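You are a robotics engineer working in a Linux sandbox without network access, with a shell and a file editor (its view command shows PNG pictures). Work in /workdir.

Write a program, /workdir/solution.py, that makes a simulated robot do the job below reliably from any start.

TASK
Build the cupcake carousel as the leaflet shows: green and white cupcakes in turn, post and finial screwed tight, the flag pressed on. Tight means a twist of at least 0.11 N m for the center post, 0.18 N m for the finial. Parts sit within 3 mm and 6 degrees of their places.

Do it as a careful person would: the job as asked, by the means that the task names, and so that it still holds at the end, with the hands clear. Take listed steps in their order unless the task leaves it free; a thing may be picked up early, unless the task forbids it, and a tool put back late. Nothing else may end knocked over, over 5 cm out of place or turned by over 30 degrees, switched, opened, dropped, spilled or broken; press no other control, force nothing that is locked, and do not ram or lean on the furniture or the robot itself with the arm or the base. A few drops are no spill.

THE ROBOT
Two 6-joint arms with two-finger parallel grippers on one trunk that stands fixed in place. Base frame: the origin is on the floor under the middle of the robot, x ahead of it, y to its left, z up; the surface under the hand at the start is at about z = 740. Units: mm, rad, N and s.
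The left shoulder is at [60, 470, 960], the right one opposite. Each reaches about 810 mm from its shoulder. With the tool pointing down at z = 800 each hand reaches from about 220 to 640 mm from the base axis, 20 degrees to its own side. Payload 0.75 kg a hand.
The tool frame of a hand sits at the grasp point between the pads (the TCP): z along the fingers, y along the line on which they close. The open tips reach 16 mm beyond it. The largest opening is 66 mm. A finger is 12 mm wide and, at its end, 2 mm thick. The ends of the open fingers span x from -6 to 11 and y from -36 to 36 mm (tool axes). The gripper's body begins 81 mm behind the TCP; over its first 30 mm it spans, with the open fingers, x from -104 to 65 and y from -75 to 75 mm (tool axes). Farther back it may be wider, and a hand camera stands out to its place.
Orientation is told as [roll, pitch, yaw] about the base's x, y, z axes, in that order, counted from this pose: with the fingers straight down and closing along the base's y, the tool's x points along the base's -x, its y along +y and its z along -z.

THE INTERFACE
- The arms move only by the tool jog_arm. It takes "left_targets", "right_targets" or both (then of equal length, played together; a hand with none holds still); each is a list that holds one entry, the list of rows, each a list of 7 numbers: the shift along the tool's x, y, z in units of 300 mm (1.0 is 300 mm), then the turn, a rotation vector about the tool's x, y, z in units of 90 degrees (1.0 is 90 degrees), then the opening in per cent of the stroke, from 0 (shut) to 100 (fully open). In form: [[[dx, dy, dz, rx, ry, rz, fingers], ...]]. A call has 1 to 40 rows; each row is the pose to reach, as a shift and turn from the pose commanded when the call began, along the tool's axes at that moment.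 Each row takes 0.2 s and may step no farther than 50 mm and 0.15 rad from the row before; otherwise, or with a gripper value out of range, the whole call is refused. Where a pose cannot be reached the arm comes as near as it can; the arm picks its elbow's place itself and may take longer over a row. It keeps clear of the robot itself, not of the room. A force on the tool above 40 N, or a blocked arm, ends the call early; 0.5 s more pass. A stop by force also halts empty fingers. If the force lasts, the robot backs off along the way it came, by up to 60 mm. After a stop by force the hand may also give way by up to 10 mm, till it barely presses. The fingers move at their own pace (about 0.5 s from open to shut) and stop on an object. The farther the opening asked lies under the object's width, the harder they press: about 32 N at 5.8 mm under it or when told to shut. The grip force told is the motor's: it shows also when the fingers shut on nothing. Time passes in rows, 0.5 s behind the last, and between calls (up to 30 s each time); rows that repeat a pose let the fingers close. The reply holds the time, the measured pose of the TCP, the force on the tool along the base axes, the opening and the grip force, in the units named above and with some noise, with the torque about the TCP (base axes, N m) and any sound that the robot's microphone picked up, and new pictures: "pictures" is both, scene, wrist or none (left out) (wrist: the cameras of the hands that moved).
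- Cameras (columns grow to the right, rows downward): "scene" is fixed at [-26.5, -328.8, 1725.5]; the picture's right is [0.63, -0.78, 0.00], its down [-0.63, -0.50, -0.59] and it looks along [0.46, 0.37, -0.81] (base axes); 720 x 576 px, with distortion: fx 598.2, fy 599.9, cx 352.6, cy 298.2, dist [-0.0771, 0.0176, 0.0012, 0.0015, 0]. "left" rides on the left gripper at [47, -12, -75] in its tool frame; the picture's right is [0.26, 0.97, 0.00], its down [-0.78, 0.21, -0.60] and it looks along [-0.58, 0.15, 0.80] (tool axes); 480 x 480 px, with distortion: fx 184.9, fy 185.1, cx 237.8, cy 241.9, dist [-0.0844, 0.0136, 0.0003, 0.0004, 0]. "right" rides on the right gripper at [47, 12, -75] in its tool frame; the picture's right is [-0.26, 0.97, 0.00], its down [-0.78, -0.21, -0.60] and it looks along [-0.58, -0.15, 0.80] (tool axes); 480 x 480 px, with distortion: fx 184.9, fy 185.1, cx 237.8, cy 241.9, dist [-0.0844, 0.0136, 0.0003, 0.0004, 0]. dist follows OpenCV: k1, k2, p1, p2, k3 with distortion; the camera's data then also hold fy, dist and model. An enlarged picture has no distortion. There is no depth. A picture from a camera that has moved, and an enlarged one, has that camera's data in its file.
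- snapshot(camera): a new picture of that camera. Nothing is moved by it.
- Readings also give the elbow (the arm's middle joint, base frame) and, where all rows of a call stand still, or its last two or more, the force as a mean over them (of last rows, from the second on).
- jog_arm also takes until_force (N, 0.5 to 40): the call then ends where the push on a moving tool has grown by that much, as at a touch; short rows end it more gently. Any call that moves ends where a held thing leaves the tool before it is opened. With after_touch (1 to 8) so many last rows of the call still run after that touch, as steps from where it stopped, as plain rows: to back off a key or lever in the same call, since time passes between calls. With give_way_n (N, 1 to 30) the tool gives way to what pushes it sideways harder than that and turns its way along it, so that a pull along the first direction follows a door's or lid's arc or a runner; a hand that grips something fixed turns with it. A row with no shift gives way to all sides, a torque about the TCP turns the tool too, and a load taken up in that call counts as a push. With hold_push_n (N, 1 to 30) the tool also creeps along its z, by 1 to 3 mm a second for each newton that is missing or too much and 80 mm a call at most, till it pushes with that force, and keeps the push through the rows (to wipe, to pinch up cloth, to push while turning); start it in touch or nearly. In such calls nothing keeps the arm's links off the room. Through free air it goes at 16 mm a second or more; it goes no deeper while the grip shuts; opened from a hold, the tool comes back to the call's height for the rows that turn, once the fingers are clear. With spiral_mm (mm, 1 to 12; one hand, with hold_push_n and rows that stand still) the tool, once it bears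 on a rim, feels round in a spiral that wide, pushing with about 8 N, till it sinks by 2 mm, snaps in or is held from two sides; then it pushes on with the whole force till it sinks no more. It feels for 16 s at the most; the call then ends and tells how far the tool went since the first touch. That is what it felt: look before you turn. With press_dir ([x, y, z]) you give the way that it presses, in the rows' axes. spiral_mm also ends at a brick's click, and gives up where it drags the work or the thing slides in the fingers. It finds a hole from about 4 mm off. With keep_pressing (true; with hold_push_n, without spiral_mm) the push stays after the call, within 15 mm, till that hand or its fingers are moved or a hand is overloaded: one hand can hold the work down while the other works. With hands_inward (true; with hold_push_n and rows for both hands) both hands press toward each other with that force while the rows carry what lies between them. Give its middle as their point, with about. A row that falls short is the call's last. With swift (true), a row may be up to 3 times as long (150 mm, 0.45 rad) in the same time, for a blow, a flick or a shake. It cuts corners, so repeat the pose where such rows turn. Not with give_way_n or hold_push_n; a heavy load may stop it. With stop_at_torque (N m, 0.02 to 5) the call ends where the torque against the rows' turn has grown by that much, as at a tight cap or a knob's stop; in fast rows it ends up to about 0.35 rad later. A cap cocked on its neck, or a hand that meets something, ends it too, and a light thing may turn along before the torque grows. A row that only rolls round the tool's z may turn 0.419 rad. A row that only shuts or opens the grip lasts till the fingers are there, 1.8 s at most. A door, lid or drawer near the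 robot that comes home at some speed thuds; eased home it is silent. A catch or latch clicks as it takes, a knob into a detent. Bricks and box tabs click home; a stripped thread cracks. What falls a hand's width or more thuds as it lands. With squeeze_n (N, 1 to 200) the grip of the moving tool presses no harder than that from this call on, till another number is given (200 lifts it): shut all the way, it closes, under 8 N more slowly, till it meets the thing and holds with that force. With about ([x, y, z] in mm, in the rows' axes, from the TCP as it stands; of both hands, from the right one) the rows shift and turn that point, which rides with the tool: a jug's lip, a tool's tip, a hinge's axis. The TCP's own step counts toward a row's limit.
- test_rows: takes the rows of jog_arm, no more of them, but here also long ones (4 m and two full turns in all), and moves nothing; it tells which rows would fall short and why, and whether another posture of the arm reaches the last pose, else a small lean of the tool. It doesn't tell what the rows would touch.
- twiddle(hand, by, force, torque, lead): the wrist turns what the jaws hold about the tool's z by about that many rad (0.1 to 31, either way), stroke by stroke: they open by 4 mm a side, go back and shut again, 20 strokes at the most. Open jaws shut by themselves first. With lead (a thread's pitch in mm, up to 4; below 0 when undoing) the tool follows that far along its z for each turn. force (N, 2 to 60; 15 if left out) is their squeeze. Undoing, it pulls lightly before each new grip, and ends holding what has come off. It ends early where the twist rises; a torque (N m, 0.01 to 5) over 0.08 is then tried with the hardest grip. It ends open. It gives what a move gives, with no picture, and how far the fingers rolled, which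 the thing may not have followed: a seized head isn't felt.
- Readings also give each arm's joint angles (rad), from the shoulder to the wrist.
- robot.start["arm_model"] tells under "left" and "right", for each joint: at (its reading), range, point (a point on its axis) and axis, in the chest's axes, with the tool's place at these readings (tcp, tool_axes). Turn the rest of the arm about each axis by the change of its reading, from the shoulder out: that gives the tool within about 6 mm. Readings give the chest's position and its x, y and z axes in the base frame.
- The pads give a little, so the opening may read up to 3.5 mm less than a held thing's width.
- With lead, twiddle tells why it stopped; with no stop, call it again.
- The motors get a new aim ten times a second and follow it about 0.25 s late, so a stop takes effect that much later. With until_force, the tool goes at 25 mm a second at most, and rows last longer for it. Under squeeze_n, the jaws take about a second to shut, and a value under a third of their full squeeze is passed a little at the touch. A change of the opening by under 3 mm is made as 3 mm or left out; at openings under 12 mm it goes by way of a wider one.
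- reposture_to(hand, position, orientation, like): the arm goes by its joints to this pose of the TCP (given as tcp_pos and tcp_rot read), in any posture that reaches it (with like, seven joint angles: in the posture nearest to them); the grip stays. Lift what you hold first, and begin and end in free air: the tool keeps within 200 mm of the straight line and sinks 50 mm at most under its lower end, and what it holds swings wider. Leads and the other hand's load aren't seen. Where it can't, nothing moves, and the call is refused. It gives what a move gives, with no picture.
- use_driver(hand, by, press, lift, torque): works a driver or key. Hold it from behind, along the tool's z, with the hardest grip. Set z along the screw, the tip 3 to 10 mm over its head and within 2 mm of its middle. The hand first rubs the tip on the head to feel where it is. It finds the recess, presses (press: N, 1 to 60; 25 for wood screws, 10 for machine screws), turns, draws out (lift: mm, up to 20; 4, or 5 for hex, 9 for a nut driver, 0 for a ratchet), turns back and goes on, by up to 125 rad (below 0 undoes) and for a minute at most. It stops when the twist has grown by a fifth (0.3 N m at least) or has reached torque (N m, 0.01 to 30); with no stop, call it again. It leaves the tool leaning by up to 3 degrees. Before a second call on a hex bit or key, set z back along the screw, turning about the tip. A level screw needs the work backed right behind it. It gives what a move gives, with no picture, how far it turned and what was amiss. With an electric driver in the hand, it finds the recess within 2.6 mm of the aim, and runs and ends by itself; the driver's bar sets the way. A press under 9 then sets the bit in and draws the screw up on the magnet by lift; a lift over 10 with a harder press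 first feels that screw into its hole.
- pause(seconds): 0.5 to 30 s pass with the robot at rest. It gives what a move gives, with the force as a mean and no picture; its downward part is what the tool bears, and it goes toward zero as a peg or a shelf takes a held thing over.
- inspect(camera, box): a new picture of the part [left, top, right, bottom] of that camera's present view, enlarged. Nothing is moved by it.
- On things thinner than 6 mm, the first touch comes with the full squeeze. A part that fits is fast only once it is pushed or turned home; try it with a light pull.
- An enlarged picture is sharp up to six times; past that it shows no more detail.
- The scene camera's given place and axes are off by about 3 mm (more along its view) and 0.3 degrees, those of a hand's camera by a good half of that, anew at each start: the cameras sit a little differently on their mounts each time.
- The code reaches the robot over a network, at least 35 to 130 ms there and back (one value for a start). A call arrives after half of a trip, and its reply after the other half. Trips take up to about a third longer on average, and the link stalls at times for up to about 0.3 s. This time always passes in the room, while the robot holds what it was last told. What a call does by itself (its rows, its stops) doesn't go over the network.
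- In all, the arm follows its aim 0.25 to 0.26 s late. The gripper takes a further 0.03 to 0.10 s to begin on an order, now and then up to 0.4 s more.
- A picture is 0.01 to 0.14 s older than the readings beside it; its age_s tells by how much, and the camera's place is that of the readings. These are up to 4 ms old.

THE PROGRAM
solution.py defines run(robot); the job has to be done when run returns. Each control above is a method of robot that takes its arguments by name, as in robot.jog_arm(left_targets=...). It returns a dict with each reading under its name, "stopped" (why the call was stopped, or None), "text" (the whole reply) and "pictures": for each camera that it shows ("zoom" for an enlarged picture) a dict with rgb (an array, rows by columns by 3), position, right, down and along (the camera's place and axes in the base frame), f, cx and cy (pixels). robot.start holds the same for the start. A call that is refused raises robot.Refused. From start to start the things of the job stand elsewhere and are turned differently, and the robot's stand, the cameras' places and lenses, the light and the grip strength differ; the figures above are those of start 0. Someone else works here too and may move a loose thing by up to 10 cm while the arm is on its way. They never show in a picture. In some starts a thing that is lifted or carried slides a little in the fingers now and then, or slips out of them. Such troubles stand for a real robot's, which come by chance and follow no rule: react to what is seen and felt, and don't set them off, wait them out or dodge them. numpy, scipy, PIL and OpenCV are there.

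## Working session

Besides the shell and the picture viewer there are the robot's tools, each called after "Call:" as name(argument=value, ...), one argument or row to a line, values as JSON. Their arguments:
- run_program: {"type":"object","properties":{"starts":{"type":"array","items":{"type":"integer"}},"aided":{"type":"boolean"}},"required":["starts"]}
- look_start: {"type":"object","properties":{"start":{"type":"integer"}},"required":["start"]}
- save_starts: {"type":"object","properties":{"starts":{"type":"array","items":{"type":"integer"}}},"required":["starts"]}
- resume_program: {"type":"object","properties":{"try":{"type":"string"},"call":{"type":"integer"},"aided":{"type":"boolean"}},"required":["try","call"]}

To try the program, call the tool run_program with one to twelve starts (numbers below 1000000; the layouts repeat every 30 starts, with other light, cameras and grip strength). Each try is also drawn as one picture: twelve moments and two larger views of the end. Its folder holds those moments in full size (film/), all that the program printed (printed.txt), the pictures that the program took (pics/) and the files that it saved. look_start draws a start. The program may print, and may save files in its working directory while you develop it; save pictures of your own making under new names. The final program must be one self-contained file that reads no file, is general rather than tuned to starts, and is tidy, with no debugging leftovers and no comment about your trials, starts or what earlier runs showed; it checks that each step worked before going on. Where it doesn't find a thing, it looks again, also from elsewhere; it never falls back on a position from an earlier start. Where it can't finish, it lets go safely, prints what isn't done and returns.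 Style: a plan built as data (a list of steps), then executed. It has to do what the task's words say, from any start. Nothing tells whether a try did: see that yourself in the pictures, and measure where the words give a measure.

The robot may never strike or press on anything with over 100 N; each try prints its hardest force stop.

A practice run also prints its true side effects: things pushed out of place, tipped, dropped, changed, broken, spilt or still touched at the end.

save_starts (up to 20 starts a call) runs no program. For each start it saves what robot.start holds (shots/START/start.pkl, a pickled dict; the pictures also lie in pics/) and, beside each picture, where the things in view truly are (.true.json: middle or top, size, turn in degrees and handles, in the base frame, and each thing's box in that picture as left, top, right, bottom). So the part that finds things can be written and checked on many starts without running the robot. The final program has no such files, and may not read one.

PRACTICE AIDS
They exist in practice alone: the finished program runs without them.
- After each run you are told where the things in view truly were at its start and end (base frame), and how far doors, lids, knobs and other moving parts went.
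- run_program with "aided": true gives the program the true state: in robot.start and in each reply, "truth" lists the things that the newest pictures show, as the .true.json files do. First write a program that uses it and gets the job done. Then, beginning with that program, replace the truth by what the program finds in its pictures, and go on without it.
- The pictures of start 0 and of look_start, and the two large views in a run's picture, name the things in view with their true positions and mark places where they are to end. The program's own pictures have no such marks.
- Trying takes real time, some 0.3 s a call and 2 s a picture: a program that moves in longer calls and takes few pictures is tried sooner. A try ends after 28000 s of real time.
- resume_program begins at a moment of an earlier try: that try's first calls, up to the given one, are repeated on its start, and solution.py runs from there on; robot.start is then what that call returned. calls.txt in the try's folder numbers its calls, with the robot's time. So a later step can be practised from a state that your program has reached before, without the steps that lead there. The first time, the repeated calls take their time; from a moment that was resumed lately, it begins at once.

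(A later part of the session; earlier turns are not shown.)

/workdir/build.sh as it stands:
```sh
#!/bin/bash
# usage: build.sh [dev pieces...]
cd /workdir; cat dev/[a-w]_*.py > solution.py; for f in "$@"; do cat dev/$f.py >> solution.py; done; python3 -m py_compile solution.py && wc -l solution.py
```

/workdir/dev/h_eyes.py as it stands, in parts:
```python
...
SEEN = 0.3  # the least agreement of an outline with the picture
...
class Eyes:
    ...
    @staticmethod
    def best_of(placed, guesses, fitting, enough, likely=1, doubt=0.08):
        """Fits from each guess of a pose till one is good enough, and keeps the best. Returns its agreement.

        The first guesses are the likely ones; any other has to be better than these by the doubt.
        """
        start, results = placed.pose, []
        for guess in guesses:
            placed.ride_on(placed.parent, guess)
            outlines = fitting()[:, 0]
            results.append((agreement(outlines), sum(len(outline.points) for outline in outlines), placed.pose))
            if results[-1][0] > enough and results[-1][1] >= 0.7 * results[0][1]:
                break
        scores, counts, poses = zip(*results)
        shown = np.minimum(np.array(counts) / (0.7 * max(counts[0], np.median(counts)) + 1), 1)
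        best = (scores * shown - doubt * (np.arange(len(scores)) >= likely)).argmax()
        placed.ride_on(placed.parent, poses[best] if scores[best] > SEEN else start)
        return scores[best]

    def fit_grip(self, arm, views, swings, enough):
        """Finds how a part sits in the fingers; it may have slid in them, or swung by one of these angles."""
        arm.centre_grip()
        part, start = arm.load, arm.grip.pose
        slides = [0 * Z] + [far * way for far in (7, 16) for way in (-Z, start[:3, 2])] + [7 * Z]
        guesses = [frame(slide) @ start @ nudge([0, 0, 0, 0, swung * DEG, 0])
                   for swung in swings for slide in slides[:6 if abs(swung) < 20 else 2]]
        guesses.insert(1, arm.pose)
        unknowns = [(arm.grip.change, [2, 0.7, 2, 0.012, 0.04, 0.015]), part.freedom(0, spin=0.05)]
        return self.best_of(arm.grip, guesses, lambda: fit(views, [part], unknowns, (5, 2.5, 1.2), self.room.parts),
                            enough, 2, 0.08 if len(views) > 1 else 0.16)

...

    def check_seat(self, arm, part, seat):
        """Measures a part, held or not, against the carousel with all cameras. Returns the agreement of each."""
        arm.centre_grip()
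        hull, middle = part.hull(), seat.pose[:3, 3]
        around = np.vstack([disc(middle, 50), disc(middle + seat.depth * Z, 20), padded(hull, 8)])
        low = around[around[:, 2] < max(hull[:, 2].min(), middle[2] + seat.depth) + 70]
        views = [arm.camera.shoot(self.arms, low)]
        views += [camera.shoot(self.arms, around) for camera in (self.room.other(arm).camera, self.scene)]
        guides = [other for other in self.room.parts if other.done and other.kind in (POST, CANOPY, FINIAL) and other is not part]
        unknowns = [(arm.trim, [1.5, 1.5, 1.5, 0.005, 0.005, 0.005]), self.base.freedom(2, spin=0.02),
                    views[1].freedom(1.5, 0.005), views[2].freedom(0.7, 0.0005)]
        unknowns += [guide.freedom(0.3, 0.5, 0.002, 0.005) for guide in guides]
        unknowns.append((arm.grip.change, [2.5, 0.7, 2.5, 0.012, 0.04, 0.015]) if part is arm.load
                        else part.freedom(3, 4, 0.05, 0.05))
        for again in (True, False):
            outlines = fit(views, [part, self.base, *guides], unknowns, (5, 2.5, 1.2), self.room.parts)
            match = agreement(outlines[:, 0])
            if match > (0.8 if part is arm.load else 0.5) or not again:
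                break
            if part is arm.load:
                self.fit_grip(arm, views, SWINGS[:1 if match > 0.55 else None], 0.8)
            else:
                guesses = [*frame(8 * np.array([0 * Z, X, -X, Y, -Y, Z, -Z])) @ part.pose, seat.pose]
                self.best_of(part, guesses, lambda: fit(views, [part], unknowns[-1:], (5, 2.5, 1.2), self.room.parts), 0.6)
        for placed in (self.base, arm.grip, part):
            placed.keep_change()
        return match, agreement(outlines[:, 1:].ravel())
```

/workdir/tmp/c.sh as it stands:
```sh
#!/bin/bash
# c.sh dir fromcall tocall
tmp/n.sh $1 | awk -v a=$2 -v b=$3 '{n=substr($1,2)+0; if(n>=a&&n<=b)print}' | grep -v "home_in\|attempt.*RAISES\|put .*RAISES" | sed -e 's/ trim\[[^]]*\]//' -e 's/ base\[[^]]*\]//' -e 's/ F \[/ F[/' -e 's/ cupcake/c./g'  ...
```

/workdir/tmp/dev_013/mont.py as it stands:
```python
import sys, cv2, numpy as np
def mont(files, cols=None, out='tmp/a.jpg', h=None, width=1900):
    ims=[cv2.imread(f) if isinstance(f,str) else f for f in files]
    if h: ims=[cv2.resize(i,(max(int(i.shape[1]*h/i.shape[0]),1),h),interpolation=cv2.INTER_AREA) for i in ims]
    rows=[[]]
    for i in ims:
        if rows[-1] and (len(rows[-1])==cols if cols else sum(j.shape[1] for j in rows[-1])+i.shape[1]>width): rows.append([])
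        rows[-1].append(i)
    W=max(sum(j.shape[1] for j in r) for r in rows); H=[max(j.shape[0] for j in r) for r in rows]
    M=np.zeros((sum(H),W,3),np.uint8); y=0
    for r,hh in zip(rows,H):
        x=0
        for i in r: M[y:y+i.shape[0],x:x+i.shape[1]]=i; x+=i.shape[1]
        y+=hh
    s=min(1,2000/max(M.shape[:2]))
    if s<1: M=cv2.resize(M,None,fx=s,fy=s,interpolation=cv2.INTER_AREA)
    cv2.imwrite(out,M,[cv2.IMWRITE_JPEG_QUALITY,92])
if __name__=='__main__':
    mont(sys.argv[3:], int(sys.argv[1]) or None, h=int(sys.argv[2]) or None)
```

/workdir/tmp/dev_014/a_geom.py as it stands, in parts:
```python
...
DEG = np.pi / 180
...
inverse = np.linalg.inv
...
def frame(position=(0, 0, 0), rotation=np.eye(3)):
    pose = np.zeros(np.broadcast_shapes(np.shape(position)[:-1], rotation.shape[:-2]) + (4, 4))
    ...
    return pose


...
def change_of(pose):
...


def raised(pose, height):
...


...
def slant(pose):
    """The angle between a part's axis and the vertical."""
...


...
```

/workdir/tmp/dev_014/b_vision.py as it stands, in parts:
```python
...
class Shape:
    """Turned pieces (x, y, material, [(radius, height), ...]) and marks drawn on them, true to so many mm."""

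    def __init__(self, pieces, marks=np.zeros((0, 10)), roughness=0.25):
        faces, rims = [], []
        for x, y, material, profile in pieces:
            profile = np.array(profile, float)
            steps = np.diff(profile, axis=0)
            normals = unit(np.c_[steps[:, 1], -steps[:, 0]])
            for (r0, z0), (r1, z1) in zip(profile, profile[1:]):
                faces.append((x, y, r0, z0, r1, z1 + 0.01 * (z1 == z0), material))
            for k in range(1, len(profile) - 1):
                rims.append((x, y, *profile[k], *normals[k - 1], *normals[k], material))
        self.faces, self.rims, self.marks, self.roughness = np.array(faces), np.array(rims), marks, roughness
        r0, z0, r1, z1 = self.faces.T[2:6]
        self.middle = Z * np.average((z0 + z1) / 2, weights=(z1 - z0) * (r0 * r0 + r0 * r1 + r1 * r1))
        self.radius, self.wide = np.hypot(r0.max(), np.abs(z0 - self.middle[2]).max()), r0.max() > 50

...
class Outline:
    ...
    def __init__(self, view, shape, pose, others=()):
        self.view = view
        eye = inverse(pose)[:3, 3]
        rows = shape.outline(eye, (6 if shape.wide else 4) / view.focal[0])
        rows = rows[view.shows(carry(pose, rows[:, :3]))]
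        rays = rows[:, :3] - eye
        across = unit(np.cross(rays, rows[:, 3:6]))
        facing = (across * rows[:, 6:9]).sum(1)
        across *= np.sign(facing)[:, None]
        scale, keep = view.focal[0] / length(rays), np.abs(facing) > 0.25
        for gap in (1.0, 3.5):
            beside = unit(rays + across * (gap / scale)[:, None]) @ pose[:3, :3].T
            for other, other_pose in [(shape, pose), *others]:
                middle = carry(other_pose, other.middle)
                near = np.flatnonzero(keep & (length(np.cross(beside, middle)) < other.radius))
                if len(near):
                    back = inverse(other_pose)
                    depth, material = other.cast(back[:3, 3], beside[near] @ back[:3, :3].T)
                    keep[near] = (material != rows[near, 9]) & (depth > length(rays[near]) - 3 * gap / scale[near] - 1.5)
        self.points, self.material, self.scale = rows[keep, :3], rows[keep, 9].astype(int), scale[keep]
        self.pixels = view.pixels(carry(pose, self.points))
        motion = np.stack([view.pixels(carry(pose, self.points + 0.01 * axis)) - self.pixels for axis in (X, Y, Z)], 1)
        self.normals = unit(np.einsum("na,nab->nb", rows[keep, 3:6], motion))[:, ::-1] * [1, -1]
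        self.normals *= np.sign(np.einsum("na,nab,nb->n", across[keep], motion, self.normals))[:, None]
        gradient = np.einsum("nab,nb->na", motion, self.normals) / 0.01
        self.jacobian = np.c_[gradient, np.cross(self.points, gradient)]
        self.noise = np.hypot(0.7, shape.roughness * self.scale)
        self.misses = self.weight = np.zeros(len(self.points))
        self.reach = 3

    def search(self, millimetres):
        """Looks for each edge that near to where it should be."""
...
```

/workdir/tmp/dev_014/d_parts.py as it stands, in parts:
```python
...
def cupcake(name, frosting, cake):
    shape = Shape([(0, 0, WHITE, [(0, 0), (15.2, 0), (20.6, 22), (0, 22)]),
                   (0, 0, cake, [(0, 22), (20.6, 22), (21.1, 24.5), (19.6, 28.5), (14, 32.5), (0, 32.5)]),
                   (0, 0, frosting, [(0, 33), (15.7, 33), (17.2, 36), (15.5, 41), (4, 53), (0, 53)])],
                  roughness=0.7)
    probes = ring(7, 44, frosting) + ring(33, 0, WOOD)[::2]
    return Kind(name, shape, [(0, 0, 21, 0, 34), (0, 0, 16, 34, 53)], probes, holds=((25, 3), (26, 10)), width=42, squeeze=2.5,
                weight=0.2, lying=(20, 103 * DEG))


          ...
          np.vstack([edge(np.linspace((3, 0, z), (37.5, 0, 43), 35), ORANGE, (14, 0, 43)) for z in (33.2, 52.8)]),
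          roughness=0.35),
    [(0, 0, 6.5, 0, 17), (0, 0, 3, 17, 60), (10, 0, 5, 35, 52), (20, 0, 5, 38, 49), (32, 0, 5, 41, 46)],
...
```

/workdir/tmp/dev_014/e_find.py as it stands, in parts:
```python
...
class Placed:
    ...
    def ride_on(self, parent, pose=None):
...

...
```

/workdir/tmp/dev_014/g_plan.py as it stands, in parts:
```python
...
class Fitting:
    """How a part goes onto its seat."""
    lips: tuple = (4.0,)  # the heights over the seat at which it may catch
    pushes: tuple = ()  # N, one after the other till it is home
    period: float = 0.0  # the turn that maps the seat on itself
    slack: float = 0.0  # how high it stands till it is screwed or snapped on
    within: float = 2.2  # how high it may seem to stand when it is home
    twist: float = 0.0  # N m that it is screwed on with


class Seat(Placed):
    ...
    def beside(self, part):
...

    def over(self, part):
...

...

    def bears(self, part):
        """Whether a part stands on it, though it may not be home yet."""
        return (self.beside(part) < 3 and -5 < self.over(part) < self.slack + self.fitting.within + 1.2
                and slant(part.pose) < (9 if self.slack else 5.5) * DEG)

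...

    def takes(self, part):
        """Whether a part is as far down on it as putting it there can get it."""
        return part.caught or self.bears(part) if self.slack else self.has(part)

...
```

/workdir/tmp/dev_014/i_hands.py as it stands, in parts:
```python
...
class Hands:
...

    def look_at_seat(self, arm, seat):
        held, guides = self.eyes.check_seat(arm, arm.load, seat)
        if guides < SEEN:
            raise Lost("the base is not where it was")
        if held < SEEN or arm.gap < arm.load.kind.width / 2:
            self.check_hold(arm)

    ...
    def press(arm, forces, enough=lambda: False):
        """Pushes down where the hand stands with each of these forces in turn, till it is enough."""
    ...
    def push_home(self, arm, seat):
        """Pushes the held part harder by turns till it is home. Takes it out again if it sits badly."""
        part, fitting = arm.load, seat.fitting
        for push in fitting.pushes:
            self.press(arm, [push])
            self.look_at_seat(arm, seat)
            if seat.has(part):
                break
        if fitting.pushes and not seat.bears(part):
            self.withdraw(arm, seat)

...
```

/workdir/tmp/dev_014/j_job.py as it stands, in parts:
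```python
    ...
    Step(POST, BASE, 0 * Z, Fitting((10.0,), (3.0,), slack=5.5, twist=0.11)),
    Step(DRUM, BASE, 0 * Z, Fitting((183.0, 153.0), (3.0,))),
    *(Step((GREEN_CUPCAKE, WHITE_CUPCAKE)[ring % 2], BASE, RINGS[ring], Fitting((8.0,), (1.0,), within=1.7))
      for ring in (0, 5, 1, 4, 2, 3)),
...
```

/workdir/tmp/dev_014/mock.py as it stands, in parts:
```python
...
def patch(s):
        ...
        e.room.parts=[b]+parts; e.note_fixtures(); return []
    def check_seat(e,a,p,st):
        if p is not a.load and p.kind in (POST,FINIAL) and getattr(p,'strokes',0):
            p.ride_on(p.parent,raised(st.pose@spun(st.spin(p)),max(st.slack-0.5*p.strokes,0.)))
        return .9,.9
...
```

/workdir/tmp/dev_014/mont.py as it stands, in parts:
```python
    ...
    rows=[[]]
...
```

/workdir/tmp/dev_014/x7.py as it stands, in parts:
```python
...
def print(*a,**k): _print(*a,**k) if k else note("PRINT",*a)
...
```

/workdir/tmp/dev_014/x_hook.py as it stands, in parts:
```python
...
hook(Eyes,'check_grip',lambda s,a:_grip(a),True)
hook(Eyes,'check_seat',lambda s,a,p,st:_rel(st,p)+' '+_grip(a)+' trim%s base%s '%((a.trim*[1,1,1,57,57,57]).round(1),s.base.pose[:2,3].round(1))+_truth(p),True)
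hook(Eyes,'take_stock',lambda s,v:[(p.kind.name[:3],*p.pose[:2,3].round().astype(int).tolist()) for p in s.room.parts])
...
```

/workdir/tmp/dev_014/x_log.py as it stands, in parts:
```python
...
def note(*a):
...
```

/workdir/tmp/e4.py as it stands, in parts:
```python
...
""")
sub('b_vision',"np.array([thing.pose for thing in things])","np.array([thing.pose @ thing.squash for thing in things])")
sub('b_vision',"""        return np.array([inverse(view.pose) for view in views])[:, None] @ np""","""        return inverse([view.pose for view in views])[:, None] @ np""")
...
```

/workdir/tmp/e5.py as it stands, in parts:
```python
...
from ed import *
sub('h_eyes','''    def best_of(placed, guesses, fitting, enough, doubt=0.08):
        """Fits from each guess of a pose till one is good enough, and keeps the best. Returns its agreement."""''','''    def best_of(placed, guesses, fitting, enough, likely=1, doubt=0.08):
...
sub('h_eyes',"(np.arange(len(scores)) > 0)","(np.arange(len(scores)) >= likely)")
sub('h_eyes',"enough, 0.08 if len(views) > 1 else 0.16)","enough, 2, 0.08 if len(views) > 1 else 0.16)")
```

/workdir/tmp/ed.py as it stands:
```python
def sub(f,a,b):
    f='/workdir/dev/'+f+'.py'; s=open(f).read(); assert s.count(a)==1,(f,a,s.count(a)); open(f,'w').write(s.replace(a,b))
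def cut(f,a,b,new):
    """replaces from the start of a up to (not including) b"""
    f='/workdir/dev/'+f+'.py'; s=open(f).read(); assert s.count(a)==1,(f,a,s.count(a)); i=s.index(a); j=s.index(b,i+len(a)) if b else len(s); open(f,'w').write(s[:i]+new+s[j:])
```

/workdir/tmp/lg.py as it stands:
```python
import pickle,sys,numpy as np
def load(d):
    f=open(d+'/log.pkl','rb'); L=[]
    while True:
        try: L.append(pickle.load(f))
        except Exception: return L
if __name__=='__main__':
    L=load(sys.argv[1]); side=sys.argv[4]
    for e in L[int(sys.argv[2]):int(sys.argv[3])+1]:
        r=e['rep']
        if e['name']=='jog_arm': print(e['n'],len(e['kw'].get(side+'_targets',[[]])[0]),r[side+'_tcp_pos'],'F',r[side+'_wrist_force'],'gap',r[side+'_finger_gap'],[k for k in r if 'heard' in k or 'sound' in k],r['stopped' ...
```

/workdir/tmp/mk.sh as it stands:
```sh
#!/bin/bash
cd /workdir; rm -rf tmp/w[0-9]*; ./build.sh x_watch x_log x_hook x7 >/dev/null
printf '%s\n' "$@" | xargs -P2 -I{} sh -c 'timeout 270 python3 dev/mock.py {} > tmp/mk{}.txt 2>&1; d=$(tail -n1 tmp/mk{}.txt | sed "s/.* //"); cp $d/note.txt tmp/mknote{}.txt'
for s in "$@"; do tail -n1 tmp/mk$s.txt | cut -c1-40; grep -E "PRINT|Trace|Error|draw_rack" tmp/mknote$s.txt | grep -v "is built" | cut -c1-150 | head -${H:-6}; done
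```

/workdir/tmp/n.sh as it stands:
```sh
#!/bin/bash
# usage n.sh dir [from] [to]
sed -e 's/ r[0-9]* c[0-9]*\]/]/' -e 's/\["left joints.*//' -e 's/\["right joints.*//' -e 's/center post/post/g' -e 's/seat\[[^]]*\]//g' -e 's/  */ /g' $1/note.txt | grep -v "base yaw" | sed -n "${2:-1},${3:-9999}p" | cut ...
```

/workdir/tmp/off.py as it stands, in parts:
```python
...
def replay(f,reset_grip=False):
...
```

View /workdir/tmp/a.jpg

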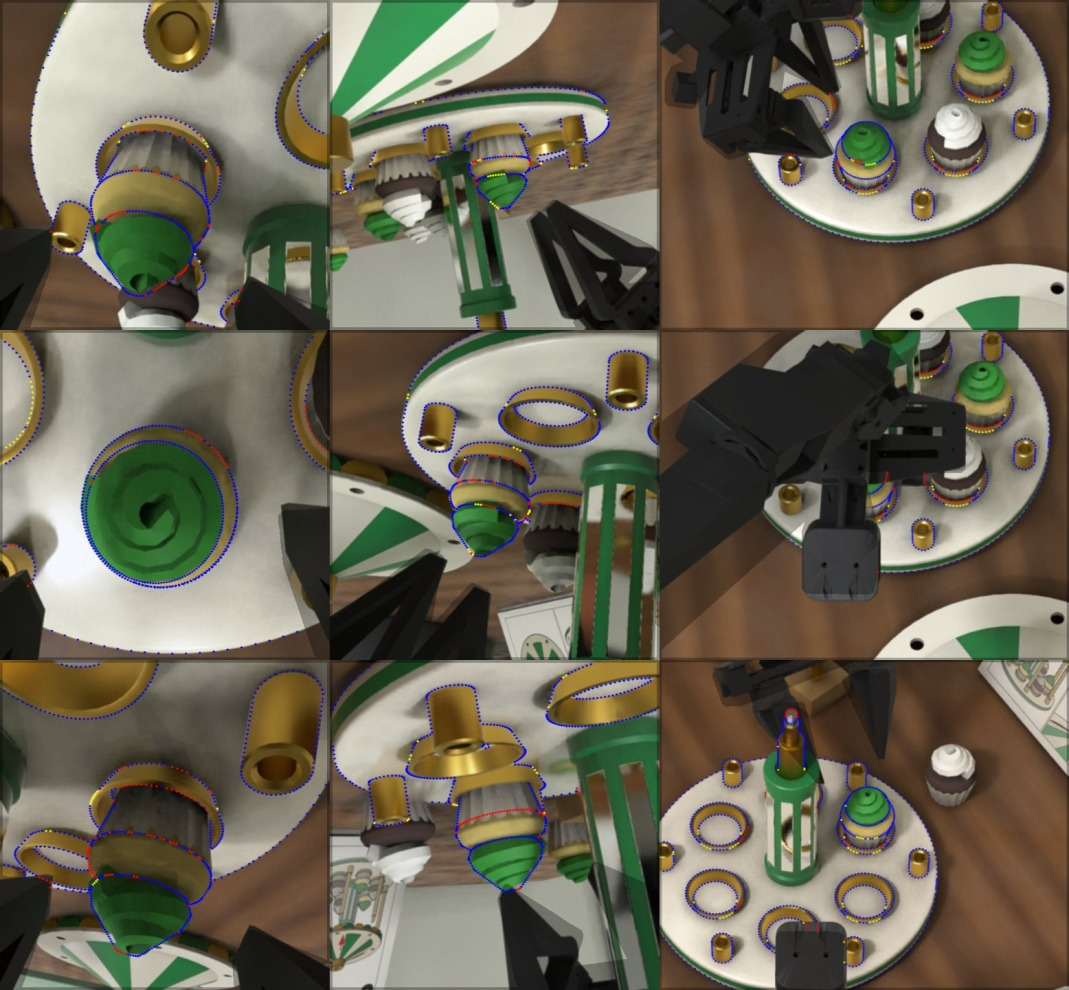

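```bash
cd /workdir && cat > tmp/o4.py <<'EOF'
import sys,re,glob; sys.path.insert(0,'/workdir/tmp')
from lg import load
import numpy as np
rows=[]
for d in sorted(glob.glob('runs/%s_*'%sys.argv[1])):
    L=load(d); 
    for l in open(d+'/note.txt'):
        m=re.search(r'^\[(\d+) .*check_seat \w+ (\w+) cupcake.*-> \(([\d.]+) .*off\[(.*?)\] tilt\[(.*?)\].*gap([\d.]+).*mid\[(.*?)\]',l)
        if not m or float(m[6])<45: continue
        n=int(m[1]); mid=np.array(m[7].split(),float); T=[t for e in L[n-3:n+1] for t in e['rep'].get('truth') or []]
        t=min(T,key=lambda t:np.linalg.norm(mid-t['centre'])); tilt=np.array(m[5].split(),float); off=np.array(m[4].split(),float)
        rows.append((m[2]=='green',*off,*tilt,*(t['centre']-mid),t['centre'][2]))
        if np.hypot(*tilt)>3.5 or np.hypot(*off[:2])>2: print(d[-2:],n,m[2],m[3],off,tilt,t['centre'],t.get('size'),[k for k in t if k not in('name','centre','size','yaw','box')])
R=np.array(rows,float); np.set_printoptions(precision=2,suppress=True)
for g in (0,1): r=R[R[:,0]==g]; print(g,len(r),r.mean(0)[1:],r.std(0)[1:])
EOF
python3 tmp/o4.py 014
```

```text
30 307 green 0.77 [-1.6  1.3  0.1] [ 1.2 -3. ] [511.0, 150.0, 786.0] [42.0, 40.0, 53.0] ['tilt', 'foot_top_z']
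32 429 green 0.74 [0.1 0.9 0.5] [ 0.6 -4. ] [412.0, 108.0, 786.0] [42.0, 40.0, 53.0] ['tilt', 'foot_top_z']
34 300 green 0.69 [1.1 1.7 0.3] [-2.  -2.2] [563.0, 50.0, 786.0] [42.0, 40.0, 53.0] ['tilt', 'foot_top_z']
34 404 green 0.73 [-1.2  0.   0.4] [ 5.2 -0.6] [463.0, -8.0, 786.0] [42.0, 40.0, 53.0] ['tilt', 'foot_top_z']
34 466 green 0.80 [2.2 1.8 0.8] [-4.2 -2.7] [462.0, -7.0, 786.0] [42.0, 40.0, 53.0] ['tilt', 'foot_top_z']
37 409 green 0.83 [-2.2 -0.2  0.2] [4.9 0.7] [461.0, 208.0, 786.0] [42.0, 40.0, 53.0] ['tilt', 'foot_top_z']
38 295 green 0.65 [1.1 1.  0.3] [-0.5 -3.6] [561.0, 50.0, 786.0] [42.0, 40.0, 53.0] ['tilt', 'foot_top_z']
38 424 green 0.86 [ 1.3 -1.5  0.7] [-3.4  1.9] [460.0, 108.0, 786.0] [42.0, 40.0, 53.0] ['tilt', 'foot_top_z']
42 308 green 0.70 [ 2.  -0.5  0.3] [-3.3  0.2] [563.0, 49.0, 786.0] [42.0, 40.0, 53.0] ['tilt', 'foot_top_z']
42 439 green 0.83 [-0.7 -1.3  0.2] [3.5 1.1] [462.0, 107.0, 786.0] [42.0, 40.0, 53.0] ['tilt', 'foot_top_z']
43 430 green 0.80 [-1.3 -0.9  0.7] [4.  0.2] [412.0, 107.0, 786.0] [42.0, 40.0, 53.0] ['tilt', 'foot_top_z']
44 339 green 0.73 [2.1 1.4 0.5] [-3.1 -4. ] [563.0, 50.0, 786.0] [42.0, 40.0, 53.0] ['tilt', 'foot_top_z']
44 367 green 0.71 [1.7 0.6 0.4] [-3.6 -3.1] [562.0, 50.0, 786.0] [42.0, 40.0, 53.0] ['tilt', 'foot_top_z']
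44 468 green 0.71 [-1.2 -0.4  0.1] [ 4.  -1.5] [462.0, -9.0, 786.0] [42.0, 40.0, 53.0] ['tilt', 'foot_top_z']
46 409 green 0.82 [-1.2  0.2  0.2] [4.1 0.5] [412.0, 43.0, 786.0] [42.0, 40.0, 53.0] ['tilt', 'foot_top_z']
46 436 green 0.80 [ 1.6 -1.1  0.4] [-3.7  1.2] [412.0, 157.0, 786.0] [42.0, 40.0, 53.0] ['tilt', 'foot_top_z']
0 36 [  0.05  -0.23   0.61   0.52   0.24  -2.36  -0.55   3.09 786.  ] [0.54 0.63 0.2  0.65 0.83 2.83 1.73 0.2  0.  ]
1 39 [  0.28  -0.18   0.37   0.19  -0.34  -2.3   -0.8    3.36 786.  ] [1.16 1.   0.26 2.6  2.1  2.69 1.8  0.26 0.  ]
```

```bash
cd /workdir && sed -i "s/t.get('size'),\[k for k in t if k not in('name','centre','size','yaw','box')\])/t['tilt'],t['foot_top_z'],t['yaw'])/; s/,t\['centre'\]\[2\]))/,t['tilt']))/" tmp/o4.py && python3 tmp/o4.py 014 | cut -d' ' -f1,2,4- | tail -n 8; python3 - <<'EOF'
import sys; sys.path.insert(0,'/workdir/tmp')
from lg import load
L=load('/workdir/runs/014_start34'); 
for e in L[::-1]:
    if e['rep'].get('truth') and len(e['rep']['truth'])>8:
        print({(t['name'],t.get('tilt'),tuple(t.get('foot_top_z',()))) for t in e['rep']['truth']}); break
EOF
```

```text
43 430 0.80 [-1.3 -0.9  0.7] [4.  0.2] [412.0, 107.0, 786.0] 0 [760.0, 813.0] -97.0
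44 339 0.73 [2.1 1.4 0.5] [-3.1 -4. ] [563.0, 50.0, 786.0] 0 [760.0, 813.0] 139.0
44 367 0.71 [1.7 0.6 0.4] [-3.6 -3.1] [562.0, 50.0, 786.0] 0 [760.0, 813.0] 136.0
44 468 0.71 [-1.2 -0.4  0.1] [ 4.  -1.5] [462.0, -9.0, 786.0] 0 [760.0, 813.0] -123.0
46 409 0.82 [-1.2  0.2  0.2] [4.1 0.5] [412.0, 43.0, 786.0] 0 [760.0, 813.0] -93.0
46 436 0.80 [ 1.6 -1.1  0.4] [-3.7  1.2] [412.0, 157.0, 786.0] 0 [760.0, 813.0] 87.0
0 36 0.05 -0.23  0.61  0.52  0.24 -2.36 -0.55  3.09  0.  ] [0.54 0.63 0.2  0.65 0.83 2.83 1.73 0.2  0.  ]
1 39 0.28 -0.18  0.37  0.19 -0.34 -2.3  -0.8   3.36  0.  ] [1.16 1.   0.26 2.6  2.1  2.69 1.8  0.26 0.  ]
{('mirror drum', 0, (760.0, 880.0)), ('twisted pole', 0, (762.0, 894.0)), ('striped canopy', 0, (866.0, 934.0)), ('mini cupcake', 0, (760.0, 813.0)), ('center post', 0, (760.0, 943.0)), ('finial', 0, (934.0, 971.0))}
```

```bash
cd /workdir && cat > tmp/e7.py <<'EOF'
import sys; sys.path.insert(0,'tmp')
from ed import *
sub('b_vision','''and marks drawn on them, true to so many mm."""''','''and marks drawn on them.

    Its roughness is how true it is, in mm, by height.
    """''')
sub('b_vision',"marks=np.zeros((0, 10)), roughness=0.25):","marks=np.zeros((0, 10)), roughness=((0, 0.25),)):")
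sub('b_vision',"shape.roughness * self.scale)","np.interp(self.points[:, 2], *zip(*shape.roughness)) * self.scale)")
sub('d_parts',"roughness=0.7)","roughness=((33, 0.6), (36, 2.5)))")
sub('d_parts',"roughness=0.35)","roughness=((0, 0.35),))")
EOF
python3 tmp/e7.py; ./build.sh x_watch x_log x_hook x7
cat > tmp/o5.py <<'EOF'
import sys; sys.path.insert(0,'/workdir/tmp')
from off import *
np.set_printoptions(precision=2,suppress=True)
fs=[]
for f in sorted(glob.glob('/workdir/runs/014_start*/s0*.pkl')):
    d=pickle.load(open(f,'rb')); b=d['before']
    if d['name']=='check_seat' and 'cupcake' in b['parts'][d['part']][0]: fs.append((f,b['arms'][d['arm']=='right']['load'] is not None,b['parts'][d['part']][0][0]))
mode=sys.argv[1]
for v in sys.argv[2:]:
    v=eval(v); rows=[]
    for k in (S.GREEN_CUPCAKE,S.WHITE_CUPCAKE): k.shape.roughness=((33,v[0]),(36,v[1]))
    for f,held,c in [x for x in fs if x[1]==(mode=='held')][::4 if mode=='held' else 2]:
        if held:
            import off
            def restore2(b,st,_r=restore):
                P=_r(b,st)
                for p in P:
                    D=np.eye(3)-p.squash[:3,:3]; k=np.trace(D)
                    if k>0: N=D/k; Zz=np.outer(S.Z,S.Z); p.squash=S.frame(rotation=np.eye(3)-v[2]*D+k*v[3]*(np.eye(3)-N-Zz)+k*v[4]*Zz)
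                return P
            off.restore=restore2
        d,r,before,part,arm,args,O=replay(f,held); g=S.change_of(S.inverse(arm.pose)@arm.grip.pose)
        rows.append((c=='g',r[0],S.slant(part.pose)/S.DEG,args[0].beside(part),args[0].over(part),*g[:3],g[4]/S.DEG))
    R=np.array(rows)
    for c in (0,1):
        r=R[R[:,0]==c]; print(v,'wg'[c],len(r),'mean',r.mean(0)[1:] if held else r.mean(0)[1:5],'sd',r.std(0)[5:] if held else r.max(0)[2:5],flush=True)
EOF
(timeout 560 python3 tmp/o5.py free "0.7,0.7" "0.6,2.5" "0.6,5" "0.4,2.5" > tmp/r1.txt 2>&1 &) ; timeout 560 python3 tmp/o5.py held "0.6,2.5,1,0,0" "0.6,2.5,0,0,0" "0.6,2.5,1,0.5,0" "0.6,2.5,1,0.3,0.3" "0.6,2.5,1.2,0,0"; cat tmp/r1.txt
```

```text
2133 solution.py
(0.6, 2.5, 1, 0, 0) w 21 mean [ 0.69  1.8   2.07 15.36 -0.27  0.42 -0.77  1.49] sd [1.16 0.52 2.69 2.92]
(0.6, 2.5, 1, 0, 0) g 23 mean [ 0.72  1.48  1.78 15.38  0.23  0.54  0.41  0.25] sd [0.92 0.51 1.74 2.22]
(0.6, 2.5, 0, 0, 0) w 21 mean [ 0.7   1.29  2.13 15.3  -0.57  0.47 -0.62 -0.22] sd [1.08 0.81 2.74 1.18]
(0.6, 2.5, 0, 0, 0) g 23 mean [ 0.59  2.01  2.25 15.55 -0.04  0.15  0.22  0.2 ] sd [0.88 0.84 1.67 3.39]
(0.6, 2.5, 1, 0.5, 0) w 21 mean [ 0.67  1.85  1.66 15.84 -0.94  0.31 -1.19  1.67] sd [1.21 0.52 2.98 2.67]
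(0.6, 2.5, 1, 0.5, 0) g 23 mean [ 0.67  1.52  1.66 15.57 -0.11  0.43  0.18  0.46] sd [1.26 0.51 1.53 2.53]
(0.6, 2.5, 1, 0.3, 0.3) w 21 mean [ 0.69  1.13  1.68 15.23 -0.24  0.31 -0.69  0.63] sd [1.   0.52 3.09 0.96]
(0.6, 2.5, 1, 0.3, 0.3) g 23 mean [ 0.66  1.53  1.65 14.78  0.29  0.46  0.99  0.11] sd [0.92 0.5  1.56 2.33]
(0.6, 2.5, 1.2, 0, 0) w 21 mean [ 0.67  2.2   2.31 15.34 -0.19  0.3  -0.8   1.75] sd [1.13 0.52 2.58 3.5 ]
(0.6, 2.5, 1.2, 0, 0) g 23 mean [ 0.7   1.54  1.88 15.29  0.32  0.58  0.43  0.14] sd [0.95 0.59 1.71 2.36]
(0.7, 0.7) w 15 mean [0.78 1.17 0.74 0.58] sd [2.32 1.24 1.17]
(0.7, 0.7) g 23 mean [0.77 3.54 1.59 0.42] sd [5.12 2.89 0.97]
(0.6, 2.5) w 15 mean [0.78 1.   0.78 0.66] sd [2.18 1.26 1.19]
(0.6, 2.5) g 23 mean [0.76 3.25 1.48 0.61] sd [4.94 2.57 1.31]
(0.6, 5) w 15 mean [0.78 0.97 0.79 0.68] sd [2.04 1.29 1.2 ]
(0.6, 5) g 23 mean [0.76 3.13 1.43 0.69] sd [4.8  2.49 1.52]
(0.4, 2.5) w 15 mean [0.77 1.05 0.79 0.68] sd [2.21 1.3  1.22]
(0.4, 2.5) g 23 mean [0.72 3.28 1.51 0.62] sd [4.97 2.57 1.33]
```

```bash
cd /workdir && cp tmp/dev_014/b_vision.py tmp/dev_014/d_parts.py dev/ && S='s/ true.*//'; W=160 tmp/c.sh runs/014_start30 208 275 | sed "$S" | grep -v "take_stock\|send\|TEXT" | cut -c1-135 | head -24; echo; W=160 tmp/c.sh runs/014_start46 226 249 | sed "$S" | cut -c1-135 | head -16
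```

```text
[210] stroke [25]
[213] check_seat left post -> (0.79 0.92) off[ 0.1 -0.1 0.5] tilt[-0.1 0.2] grip[-0.6 -0. -0.6][-0. 0.8 0. ] gap33.8 base
[214] >> attempt drum1
[214] choose [1] [6] -> (right drum T[ 0. 0. 95.] lean-65 ) 
[216] check_part right drum -> 0.75 
[218] check_part right drum -> 0.76 
[220] shut_on right drum -> None gap 38.1 force 18.8
[222] PRINT Trying again: the right arm was stopped: stopped in row 6 (right hand): the held thing left the tool; the commanded pose is
[222] >> mend drum1 [1]
[222] mend drum1 [1] RAISES the drum slipped out of the fingers
[222] PRINT Trying again: the drum slipped out of the fingers.
[222] >> mend drum1 [2]
[222] >> survey
[245] survey -> None 
[245] >> attempt drum1
[245] choose [1] [6] -> (right drum T[ 0. 0. 95.] lean-65 ) 
[247] check_part right drum -> 0.76 
[249] check_part right drum -> 0.76 
[251] shut_on right drum -> None gap 38.2 force 19.0
[253] check_grip right -> 0.83 grip[ 0.4 -0.5 1.2][-0. 0. -0.] gap38.2
[253] placing right -> (0.60 T[446.3 152.6 855.9] lean-65) 
[258] check_seat right drum -> (0.77 0.82) off[ 1.6 0.2 200.4] tilt[0.5 0.5] grip[ 3.1 -1.2 1.5][-0.2 -0.8 -0.5] gap38.2 ba
[259] line err [0.5 1.1 3.2] off[ -0.3 2.3 190.2] tilt[ 0.5 -0.7] F[7.5, 9.2, -0.1]
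[263] line err [ 0.2 -0.3 3. ] off[ -0.5 0.2 175. ] tilt[ 0.4 -0.3] F[1.0, 1.2, 1.0]

[227] check_seat right drum -> (0.82 0.95) off[ 2.7 3.1 196.5] tilt[-2.1 -5.7] grip[ 2.1 1. -5.3][ 0.1 -5. -0.1] gap38.4 b
[227] placing right -> (0.35 T[452.5 103.7 853. ] lean46) 
[232] check_seat right drum -> (0.86 0.91) off[ -0.6 -0.4 191. ] tilt[0.9 0.4] grip[ 1.6 0.3 -4.9][-0.2 -4.5 0.3] gap38.4 ba
[233] line err [1.9 0.8 1.2] off[ 2.2 1.3 188.2] tilt[-0.2 -0.3] F[7.2, 10.3, 1.4]
[237] line err [ 1.1 -0.2 -0.5] off[ 1.5 0.2 171.5] tilt[-0.2 -0.3] F[5.7, 9.4, 0.0]
[238] line err [ 0. -0.4 -4.5] off[ -0.3 -0.3 152.5] tilt[ 0.2 -0. ] F[1.2, 2.3, -1.6]
[242] line err [0.2 0.7 3.7] off[ 0.7 1.4 145.7] tilt[-0.3 -0.4] F[4.1, 5.3, 1.1]
[243] line err [2.2 1.1 8.3] off[2.9 2.4 8.2] tilt[-0.5 -0.8] F[1.4, 2.7, 1.7]
[244] press right [3.] -> None off[2.2 2.6 6.6] tilt[-0.3 -0.8] push3 F[0.2, 0.5, 0.1] 
[247] check_seat right drum -> (0.65 0.90) off[-0.4 -0.5 7.6] tilt[-0.2 0.1] grip[ 2.5 0.8 -6.6][ 0.2 -3.6 -0.3] gap37.0 
[248] line err [-1.3 0.3 5.9] off[ -1.6 -0. 198.9] tilt[-0.2 0. ] F[-5.5, -8.8, -3.6]
[248] PRINT Trying again: the drum does not go into its place.
[248] >> mend drum1 [1]
[249] check_grip right -> 0.70 grip[ 1.7 0.2 -5.7][-0.1 -3. 0.2] gap37.0
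[249] >> attempt drum1
[249] placing right -> (0.66 T[451.3 104.2 852.6] lean48) 
```

```bash
cd /workdir && S='s/ true.*//'; W=160 tmp/c.sh runs/014_start44 715 748 | sed "$S" | cut -c1-135 | head -22; echo; W=160 tmp/c.sh runs/014_start42 598 614 | sed "$S" | cut -c1-135 | head -10
```

```text
[716] check_seat left pole -> (0.87 0.83) off[ 0.4 0.1 -0.1] tilt[-0.3 0.3] grip[-0.8 -0. 4.3][-0. 1. -0.] gap21.6 base[
[716] >> attempt canopy14
[716] choose [1] [6] -> (right canopy T[-1.8 -4.4 67.4] lean-37 ) 
[718] check_part right canopy -> 0.94 
[720] check_part right canopy -> 0.94 
[723] shut_on right canopy -> None gap 34.9 force 27.9
[725] check_grip right -> 0.94 grip[ 0.2 -0.6 -0.1][ 0. -0.1 -0. ] gap34.9
[725] placing right -> (0.71 T[490.4 48.4 934.6] lean-37) 
[734] check_seat right canopy -> (0.86 0.78) off[ 1.7 -0.6 44.6] tilt[-0.2 0.2] grip[ 0.2 -0.5 -0.3][-0. -0.1 -0. ] gap34.9 trim[ 0.9 -
[735] line err [ 0.1 1.1 -3. ] off[ 0.3 0.9 31. ] tilt[-0.2 0.2] F[7.8, 10.3, -1.1]
[737] line err [-0.6 -0.1 -1.7] off[-0.7 -0.1 17.3] tilt[ 0.1 -0. ] F[-4.3, -5.0, -2.5]
[738] line err [-0.1 -0.1 -0.4] off[-0.1 -0.2 19.6] tilt[0. 0.1] F[-3.0, -5.3, -3.4]
[739] line err [0.2 1.4 4.3] off[1.1 1.8 9.3] tilt[-0.7 -0.3] F[3.3, 5.6, 5.1]
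[740] line err [0.6 2. 8. ] off[1.5 2.8 8.1] tilt[-0.8 -0.6] F[0.2, 1.3, 7.5]
[741] press right [3.] -> None off[1.2 2.9 7.9] tilt[-0.9 -0.5] push3 F[1.4, 1.2, 4.6] 
[744] check_seat right canopy -> (0.82 0.81) off[-2.4 -2.2 8.2] tilt[2.8 4.4] grip[ 0.9 -0.7 -1.1][-1.4 -6. -1. ] gap34.2
[745] line err [-1.9 2.4 -0.9] off[-4.4 0.4 39.1] tilt[2.8 4.2] F[-0.4, 0.1, -2.7]
[745] PRINT Trying again: the canopy does not go into its place.
[745] >> mend canopy14 [1]
[746] check_grip right -> 0.85 grip[-0.9 -0.5 -2.2][-0.4 -5.7 0.2] gap32.9
[746] >> attempt canopy14
[746] placing right -> (-0.34 T[492.7 48.9 933.7] lean-43) 

[598] check_seat left pole -> (0.82 0.85) off[-1.4 0.8 24.9] tilt[0.1 1.3] grip[-0.6 0. 3.7][0.4 0.6 0. ] gap10.4 base[50
[599] line err [-0. 1.5 0.7] off[ 0.2 1.5 20.7] tilt[-0.1 0. ] F[-6.2, 4.5, -0.8]
[603] line err [-0.4 0.9 -1.3] off[-0.6 1.3 3.7] tilt[ 0.1 -0.2] F[-4.5, 3.2, 0.2]
[604] line err [-0.5 0.8 0.1] off[-0.3 1.2 0.1] tilt[-0.1 -0.2] F[2.9, -2.2, 5.8]
[605] press left [3.] -> None off[0.3 0.7 0. ] tilt[-0.4 0. ] push3 F[4.6, -4.3, 8.5] 
[608] check_seat left pole -> (0.79 0.84) off[-0. 0.1 4. ] tilt[-0.2 0.4] grip[-0.8 -0. -0.1][ 0. 1.1 -0. ] gap10.4 base[500
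[609] press left [6.] -> None off[ 0.4 -0.4 4.2] tilt[-0.5 0.5] push6 F[4.3, -2.5, 10.2] 
[612] check_seat left pole -> (0.79 0.85) off[-0.1 0.1 4.3] tilt[-0.1 0.5] grip[-0.9 -0. -0.6][-0.1 1. 0. ] gap10.4 base[50
[613] line err [-1.4 0.6 1.1] off[-1.5 0.8 27.1] tilt[-0.1 0.4] F[0.1, 0.8, -3.3]
[613] PRINT Trying again: the pole does not go into its place.
```

```bash
cd /workdir && cat > tmp/e8.py <<'EOF'
import sys; sys.path.insert(0,'tmp')
from ed import *
sub('h_eyes','''enough, likely=1, doubt=0.08):''','''enough, doubt=0.08):''')
sub('h_eyes','''        The first guesses are the likely ones; any other has to be better than these by the doubt.
''','''        The second guess has to beat the first by half the doubt, any other by all of it.
''')
sub('h_eyes',"doubt * (np.arange(len(scores)) >= likely)","doubt * np.minimum(np.arange(len(scores)) / 2, 1)")
sub('h_eyes',"enough, 2, 0.08 if","enough, 0.08 if")
sub('h_eyes','''    def check_seat(self, arm, part, seat):
        """Measures a part, held or not, against the carousel with all cameras. Returns the agreement of each."""''','''    def check_seat(self, arm, part, seat, enough=0.55):
        """Measures a part, held or not, against the carousel with all cameras. Returns the agreement of each.

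        If the part does not agree well enough where it is thought to be, it is looked for nearby.
        """''')
sub('h_eyes',"if match > (0.8 if part is arm.load else 0.5) or not again:","if match > enough or not again:")
cut('i_hands',"    def look_at_seat(self, arm, seat):","        if guides < SEEN:",'''    def look_at_seat(self, arm, seat, enough=0.8):
        sunk = max(-seat.over(arm.load) - 1, 0)  # where the seat has stopped a part, the fingers have slid down it
        arm.grip.ride_on(arm, raised(arm.grip.pose, sunk))
        held, guides = self.eyes.check_seat(arm, arm.load, seat, enough)
''')
sub('i_hands',"""            self.press(arm, [push])
            self.look_at_seat(arm, seat)
""","""            if push:
                self.press(arm, [push])
            self.look_at_seat(arm, seat, 0.55)
""")
sub('g_plan',"""    twist: float = 0.0  # N m""","""    funnel: float = 0.0  # by how many mm more than others it may seem off, as its seat centres it
    twist: float = 0.0  # N m""")
cut('g_plan',"    def bears(self, part):","    def takes(self, part):",'''    def holds(self, part, aside, height, tilt):
        """Whether a part is within so many mm, sideways and upward, and so many degrees of its place."""
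        funnel = self.fitting.funnel
        return self.beside(part) < aside + funnel and -5 < self.over(part) < height and slant(part.pose) < (tilt + 3 * funnel) * DEG

    def bears(self, part):
        """Whether a part stands on it, though it may not be home yet."""
        return self.holds(part, 3, self.slack + self.fitting.within + 1.2 + self.fitting.funnel, 9 if self.slack else 5.5)

    def has(self, part):
        """Whether a part is all the way down on it."""
        return self.holds(part, 2.6, self.fitting.within, 5)

''')
sub('j_job',"Fitting((8.0,), (1.0,), within=1.7))","Fitting((8.0,), (0.0,), within=1.7, funnel=1.5))")
sub('j_job',"Fitting((183.0, 153.0), (3.0,))","Fitting((183.0, 153.0), (3.0, 6.0, 9.0))")
EOF
python3 tmp/e8.py; H=4 tmp/mk.sh 4 9; S='s/ true.*//'; for x in "49 300 328" "32 372 388" "37 415 431"; do set -- $x; W=160 tmp/c.sh runs/014_start$1 $2 $3 | sed "$S" | grep -B5 "PRINT" | grep "line err\|check_seat\|press" | cut -c1-128; echo; done
```

```text
4 cpu 2 sim 33 calls 12 /workdir/tmp/w10
[12 33s r2 c2] Traceback (most recent call last):
TypeError: patch.<locals>.check_seat() takes 4 positional arguments but 5 were given
9 cpu 2 sim 26 calls 11 /workdir/tmp/w10
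[11 26s r2 c2] Traceback (most recent call last):
TypeError: patch.<locals>.check_seat() takes 4 positional arguments but 5 were given
[305] line err [1.1 0.1 1.5] off[ 1. 0.1 13.5] tilt[0.1 0. ] F[1.4, -0.3, 0.9]
[309] line err [ 2.3 -1.4 6.3] off[ 2.6 -1.6 3.9] tilt[-0.6 0.4] F[-4.2, 3.3, 3.5]
[310] press left [1.] -> None off[ 2.6 -1.9 4. ] tilt[-0.6 0.5] push1 F[-7.2, 5.5, 4.4] 
[313] check_seat left greenc. -> (0.62 0.89) off[ 3.1 -0.9 4.7] tilt[-0.8 0.5] grip[ 0.3 1.5 -0.4][-0.1 1.1 -0.3] gap33.6 trim[-
[314] line err [ 0. 0.7 -2.1] off[ 2.9 -0.3 15.9] tilt[-0.4 0.5] F[6.4, -3.5, -5.0]
[320] line err [0.5 0.5 0.7] off[ 0.6 0.4 12.7] tilt[-0.1 0.3] F[1.3, -0.5, 1.8]
[322] line err [ 1.1 -1.6 6.1] off[ 1.2 -2. 3.7] tilt[-0.2 0.7] F[-3.9, 3.6, 5.0]
[323] press left [1.] -> None off[ 1.4 -2.3 3.8] tilt[-0.2 0.7] push1 F[-7.2, 5.2, 4.2] 
[326] check_seat left greenc. -> (0.62 0.89) off[ 0.8 -1.7 5.1] tilt[ 0.9 -1.7] grip[-0.5 1.3 -0.9][ 0.1 3.7 -0.8] gap33.6 trim[
[327] line err [0.3 0.5 0.2] off[ 1. -1.3 18.2] tilt[ 1.2 -1.6] F[6.9, -3.4, -4.1]

[381] line err [0.3 0.9 0.4] off[ 0.3 0.8 12.4] tilt[0. 0.2] F[1.8, -1.0, 1.4]
[382] line err [-0. -1.4 4.5] off[ 0.2 -1.5 2. ] tilt[-0.3 0.1] F[-5.1, 6.9, 3.1]
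[383] press left [1.] -> None off[-0.2 -1.6 1.6] tilt[-0.2 0.1] push1 F[-1.7, 1.1, 3.9] 
[386] check_seat left greenc. -> (0.74 0.82) off[ 1.6 -2. 3.2] tilt[-6. 0.9] grip[ 1.7 0.3 -1.2][ 0.2 -4.6 -0.1] gap33.3 trim[ 0
[387] line err [ 0.2 -0.7 1.1] off[ 1.8 -2.9 19.1] tilt[-6. 1.] F[1.6, -3.0, -2.9]

[422] line err [1.8 0.9 1. ] off[ 1.9 0.9 13. ] tilt[-0.1 -0.1] F[0.8, 1.0, 1.8]
[425] line err [-0.8 -1.9 2.7] off[-0.6 -1.8 0.2] tilt[-0.3 -0.1] F[0.3, -0.8, 3.4]
[426] press left [1.] -> None off[-0.5 -2.4 -0.4] tilt[-0.3 -0. ] push1 F[-0.7, 0.8, 2.6] 
[429] check_seat left whitec. -> (0.67 0.79) off[ 1.3 -2.2 2.5] tilt[-5.4 -2.8] grip[ 0.9 0.7 -2.8][ 0. -4.5 -0.1] gap35.4 trim[
[430] line err [-0.1 -1. 1.2] off[ 1.1 -3.3 19.2] tilt[-5.4 -2.7] F[0.6, -1.0, -3.4]
```

```bash
cd /workdir && sed -i 's/def check_seat(e,a,p,st):/def check_seat(e,a,p,st,n=0):/' dev/mock.py && sed -i "s/hook(Eyes,'check_seat',lambda s,a,p,st:/hook(Eyes,'check_seat',lambda s,a,p,st,n=0:/" dev/x_hook.py && sed -i 's/Fitting((8.0,), (0.0,), within/Fitting((8.0,), (0.0, 2.5), within/' dev/j_job.py && H=4 tmp/mk.sh 4 9; cat > tmp/tq.py <<'EOF'
import sys,re,glob,numpy as np
for d in sorted(glob.glob('runs/%s_*'%sys.argv[1])):
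    out=[]; cur=None
    for l in open(d+'/note.txt'):
        m=re.search(r'best_stroke (\w+).*\((\w+) (\d+)x',l)
        if m: cur=[m[1][:3],m[2][0],m[3],[]]; out.append(cur)
        m=re.search(r'\] stroke (\[.*\])',l)
        if m: cur[3].append(eval(m[1]))
    print(d[-2:],' | '.join('%s %s%s n%d free%d/%d %s'%(a,b,c,len(s),np.median(sum(s,[])),np.percentile(sum(s[:-2],[]) or [0],90),str([x[-3:] for x in s[-2:]]).replace(' ','')) for a,b,c,s in out))
EOF
python3 tmp/tq.py 014
```

```text
4 cpu 48 sim 1188 calls 612 /workdir/tmp
9 cpu 49 sim 1245 calls 642 /workdir/tmp
30 cen l25 n10 free6/10 [[26],[25]] | fin l25 n14 free9/11 [[23,32,37],[22,31,36]]
32 cen l21 n11 free7/10 [[5,20,26],[24]] | fin l19 n18 free9/12 [[27,35],[33,34,45]]
33 cen l25 n9 free7/10 [[5,13,26],[31]] | fin l23 n15 free8/11 [[18,34,35],[39]]
34 cen l17 n14 free5/8 [[27],[26]] | fin l15 n22 free6/9 [[11,20,46],[24,32,43]]
36 cen l17 n14 free7/10 [[19,27],[27]] | fin l15 n22 free8/11 [[8,21,37],[23,34,28]]
37 cen l25 n9 free5/9 [[7,11,25],[25]] | fin l21 n16 free6/9 [[10,26,40],[31,26,19]]
38 cen l17 n13 free7/9 [[6,15,28],[15,33]] | fin l15 n22 free7/10 [[7,20,46],[35]]
42 cen l17 n14 free6/9 [[21,32],[11,29]] | fin l15 n22 free7/11 [[11,15,37],[40]]
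43 cen l21 n11 free7/9 [[7,14,26],[23]] | fin l19 n18 free9/11 [[40],[21,52]]
44 cen l17 n13 free5/8 [[5,16,26],[29]] | fin l15 n22 free7/9 [[12,26,42],[24,32,34]]
46 cen l25 n9 free8/11 [[6,19,29],[23,30]] | fin l23 n15 free8/11 [[20,35],[32,37]]
49 cen l13 n17 free5/8 [[6,14,26],[23]] | fin l11 n30 free6/9 [[6,12,35],[24,45]]
```

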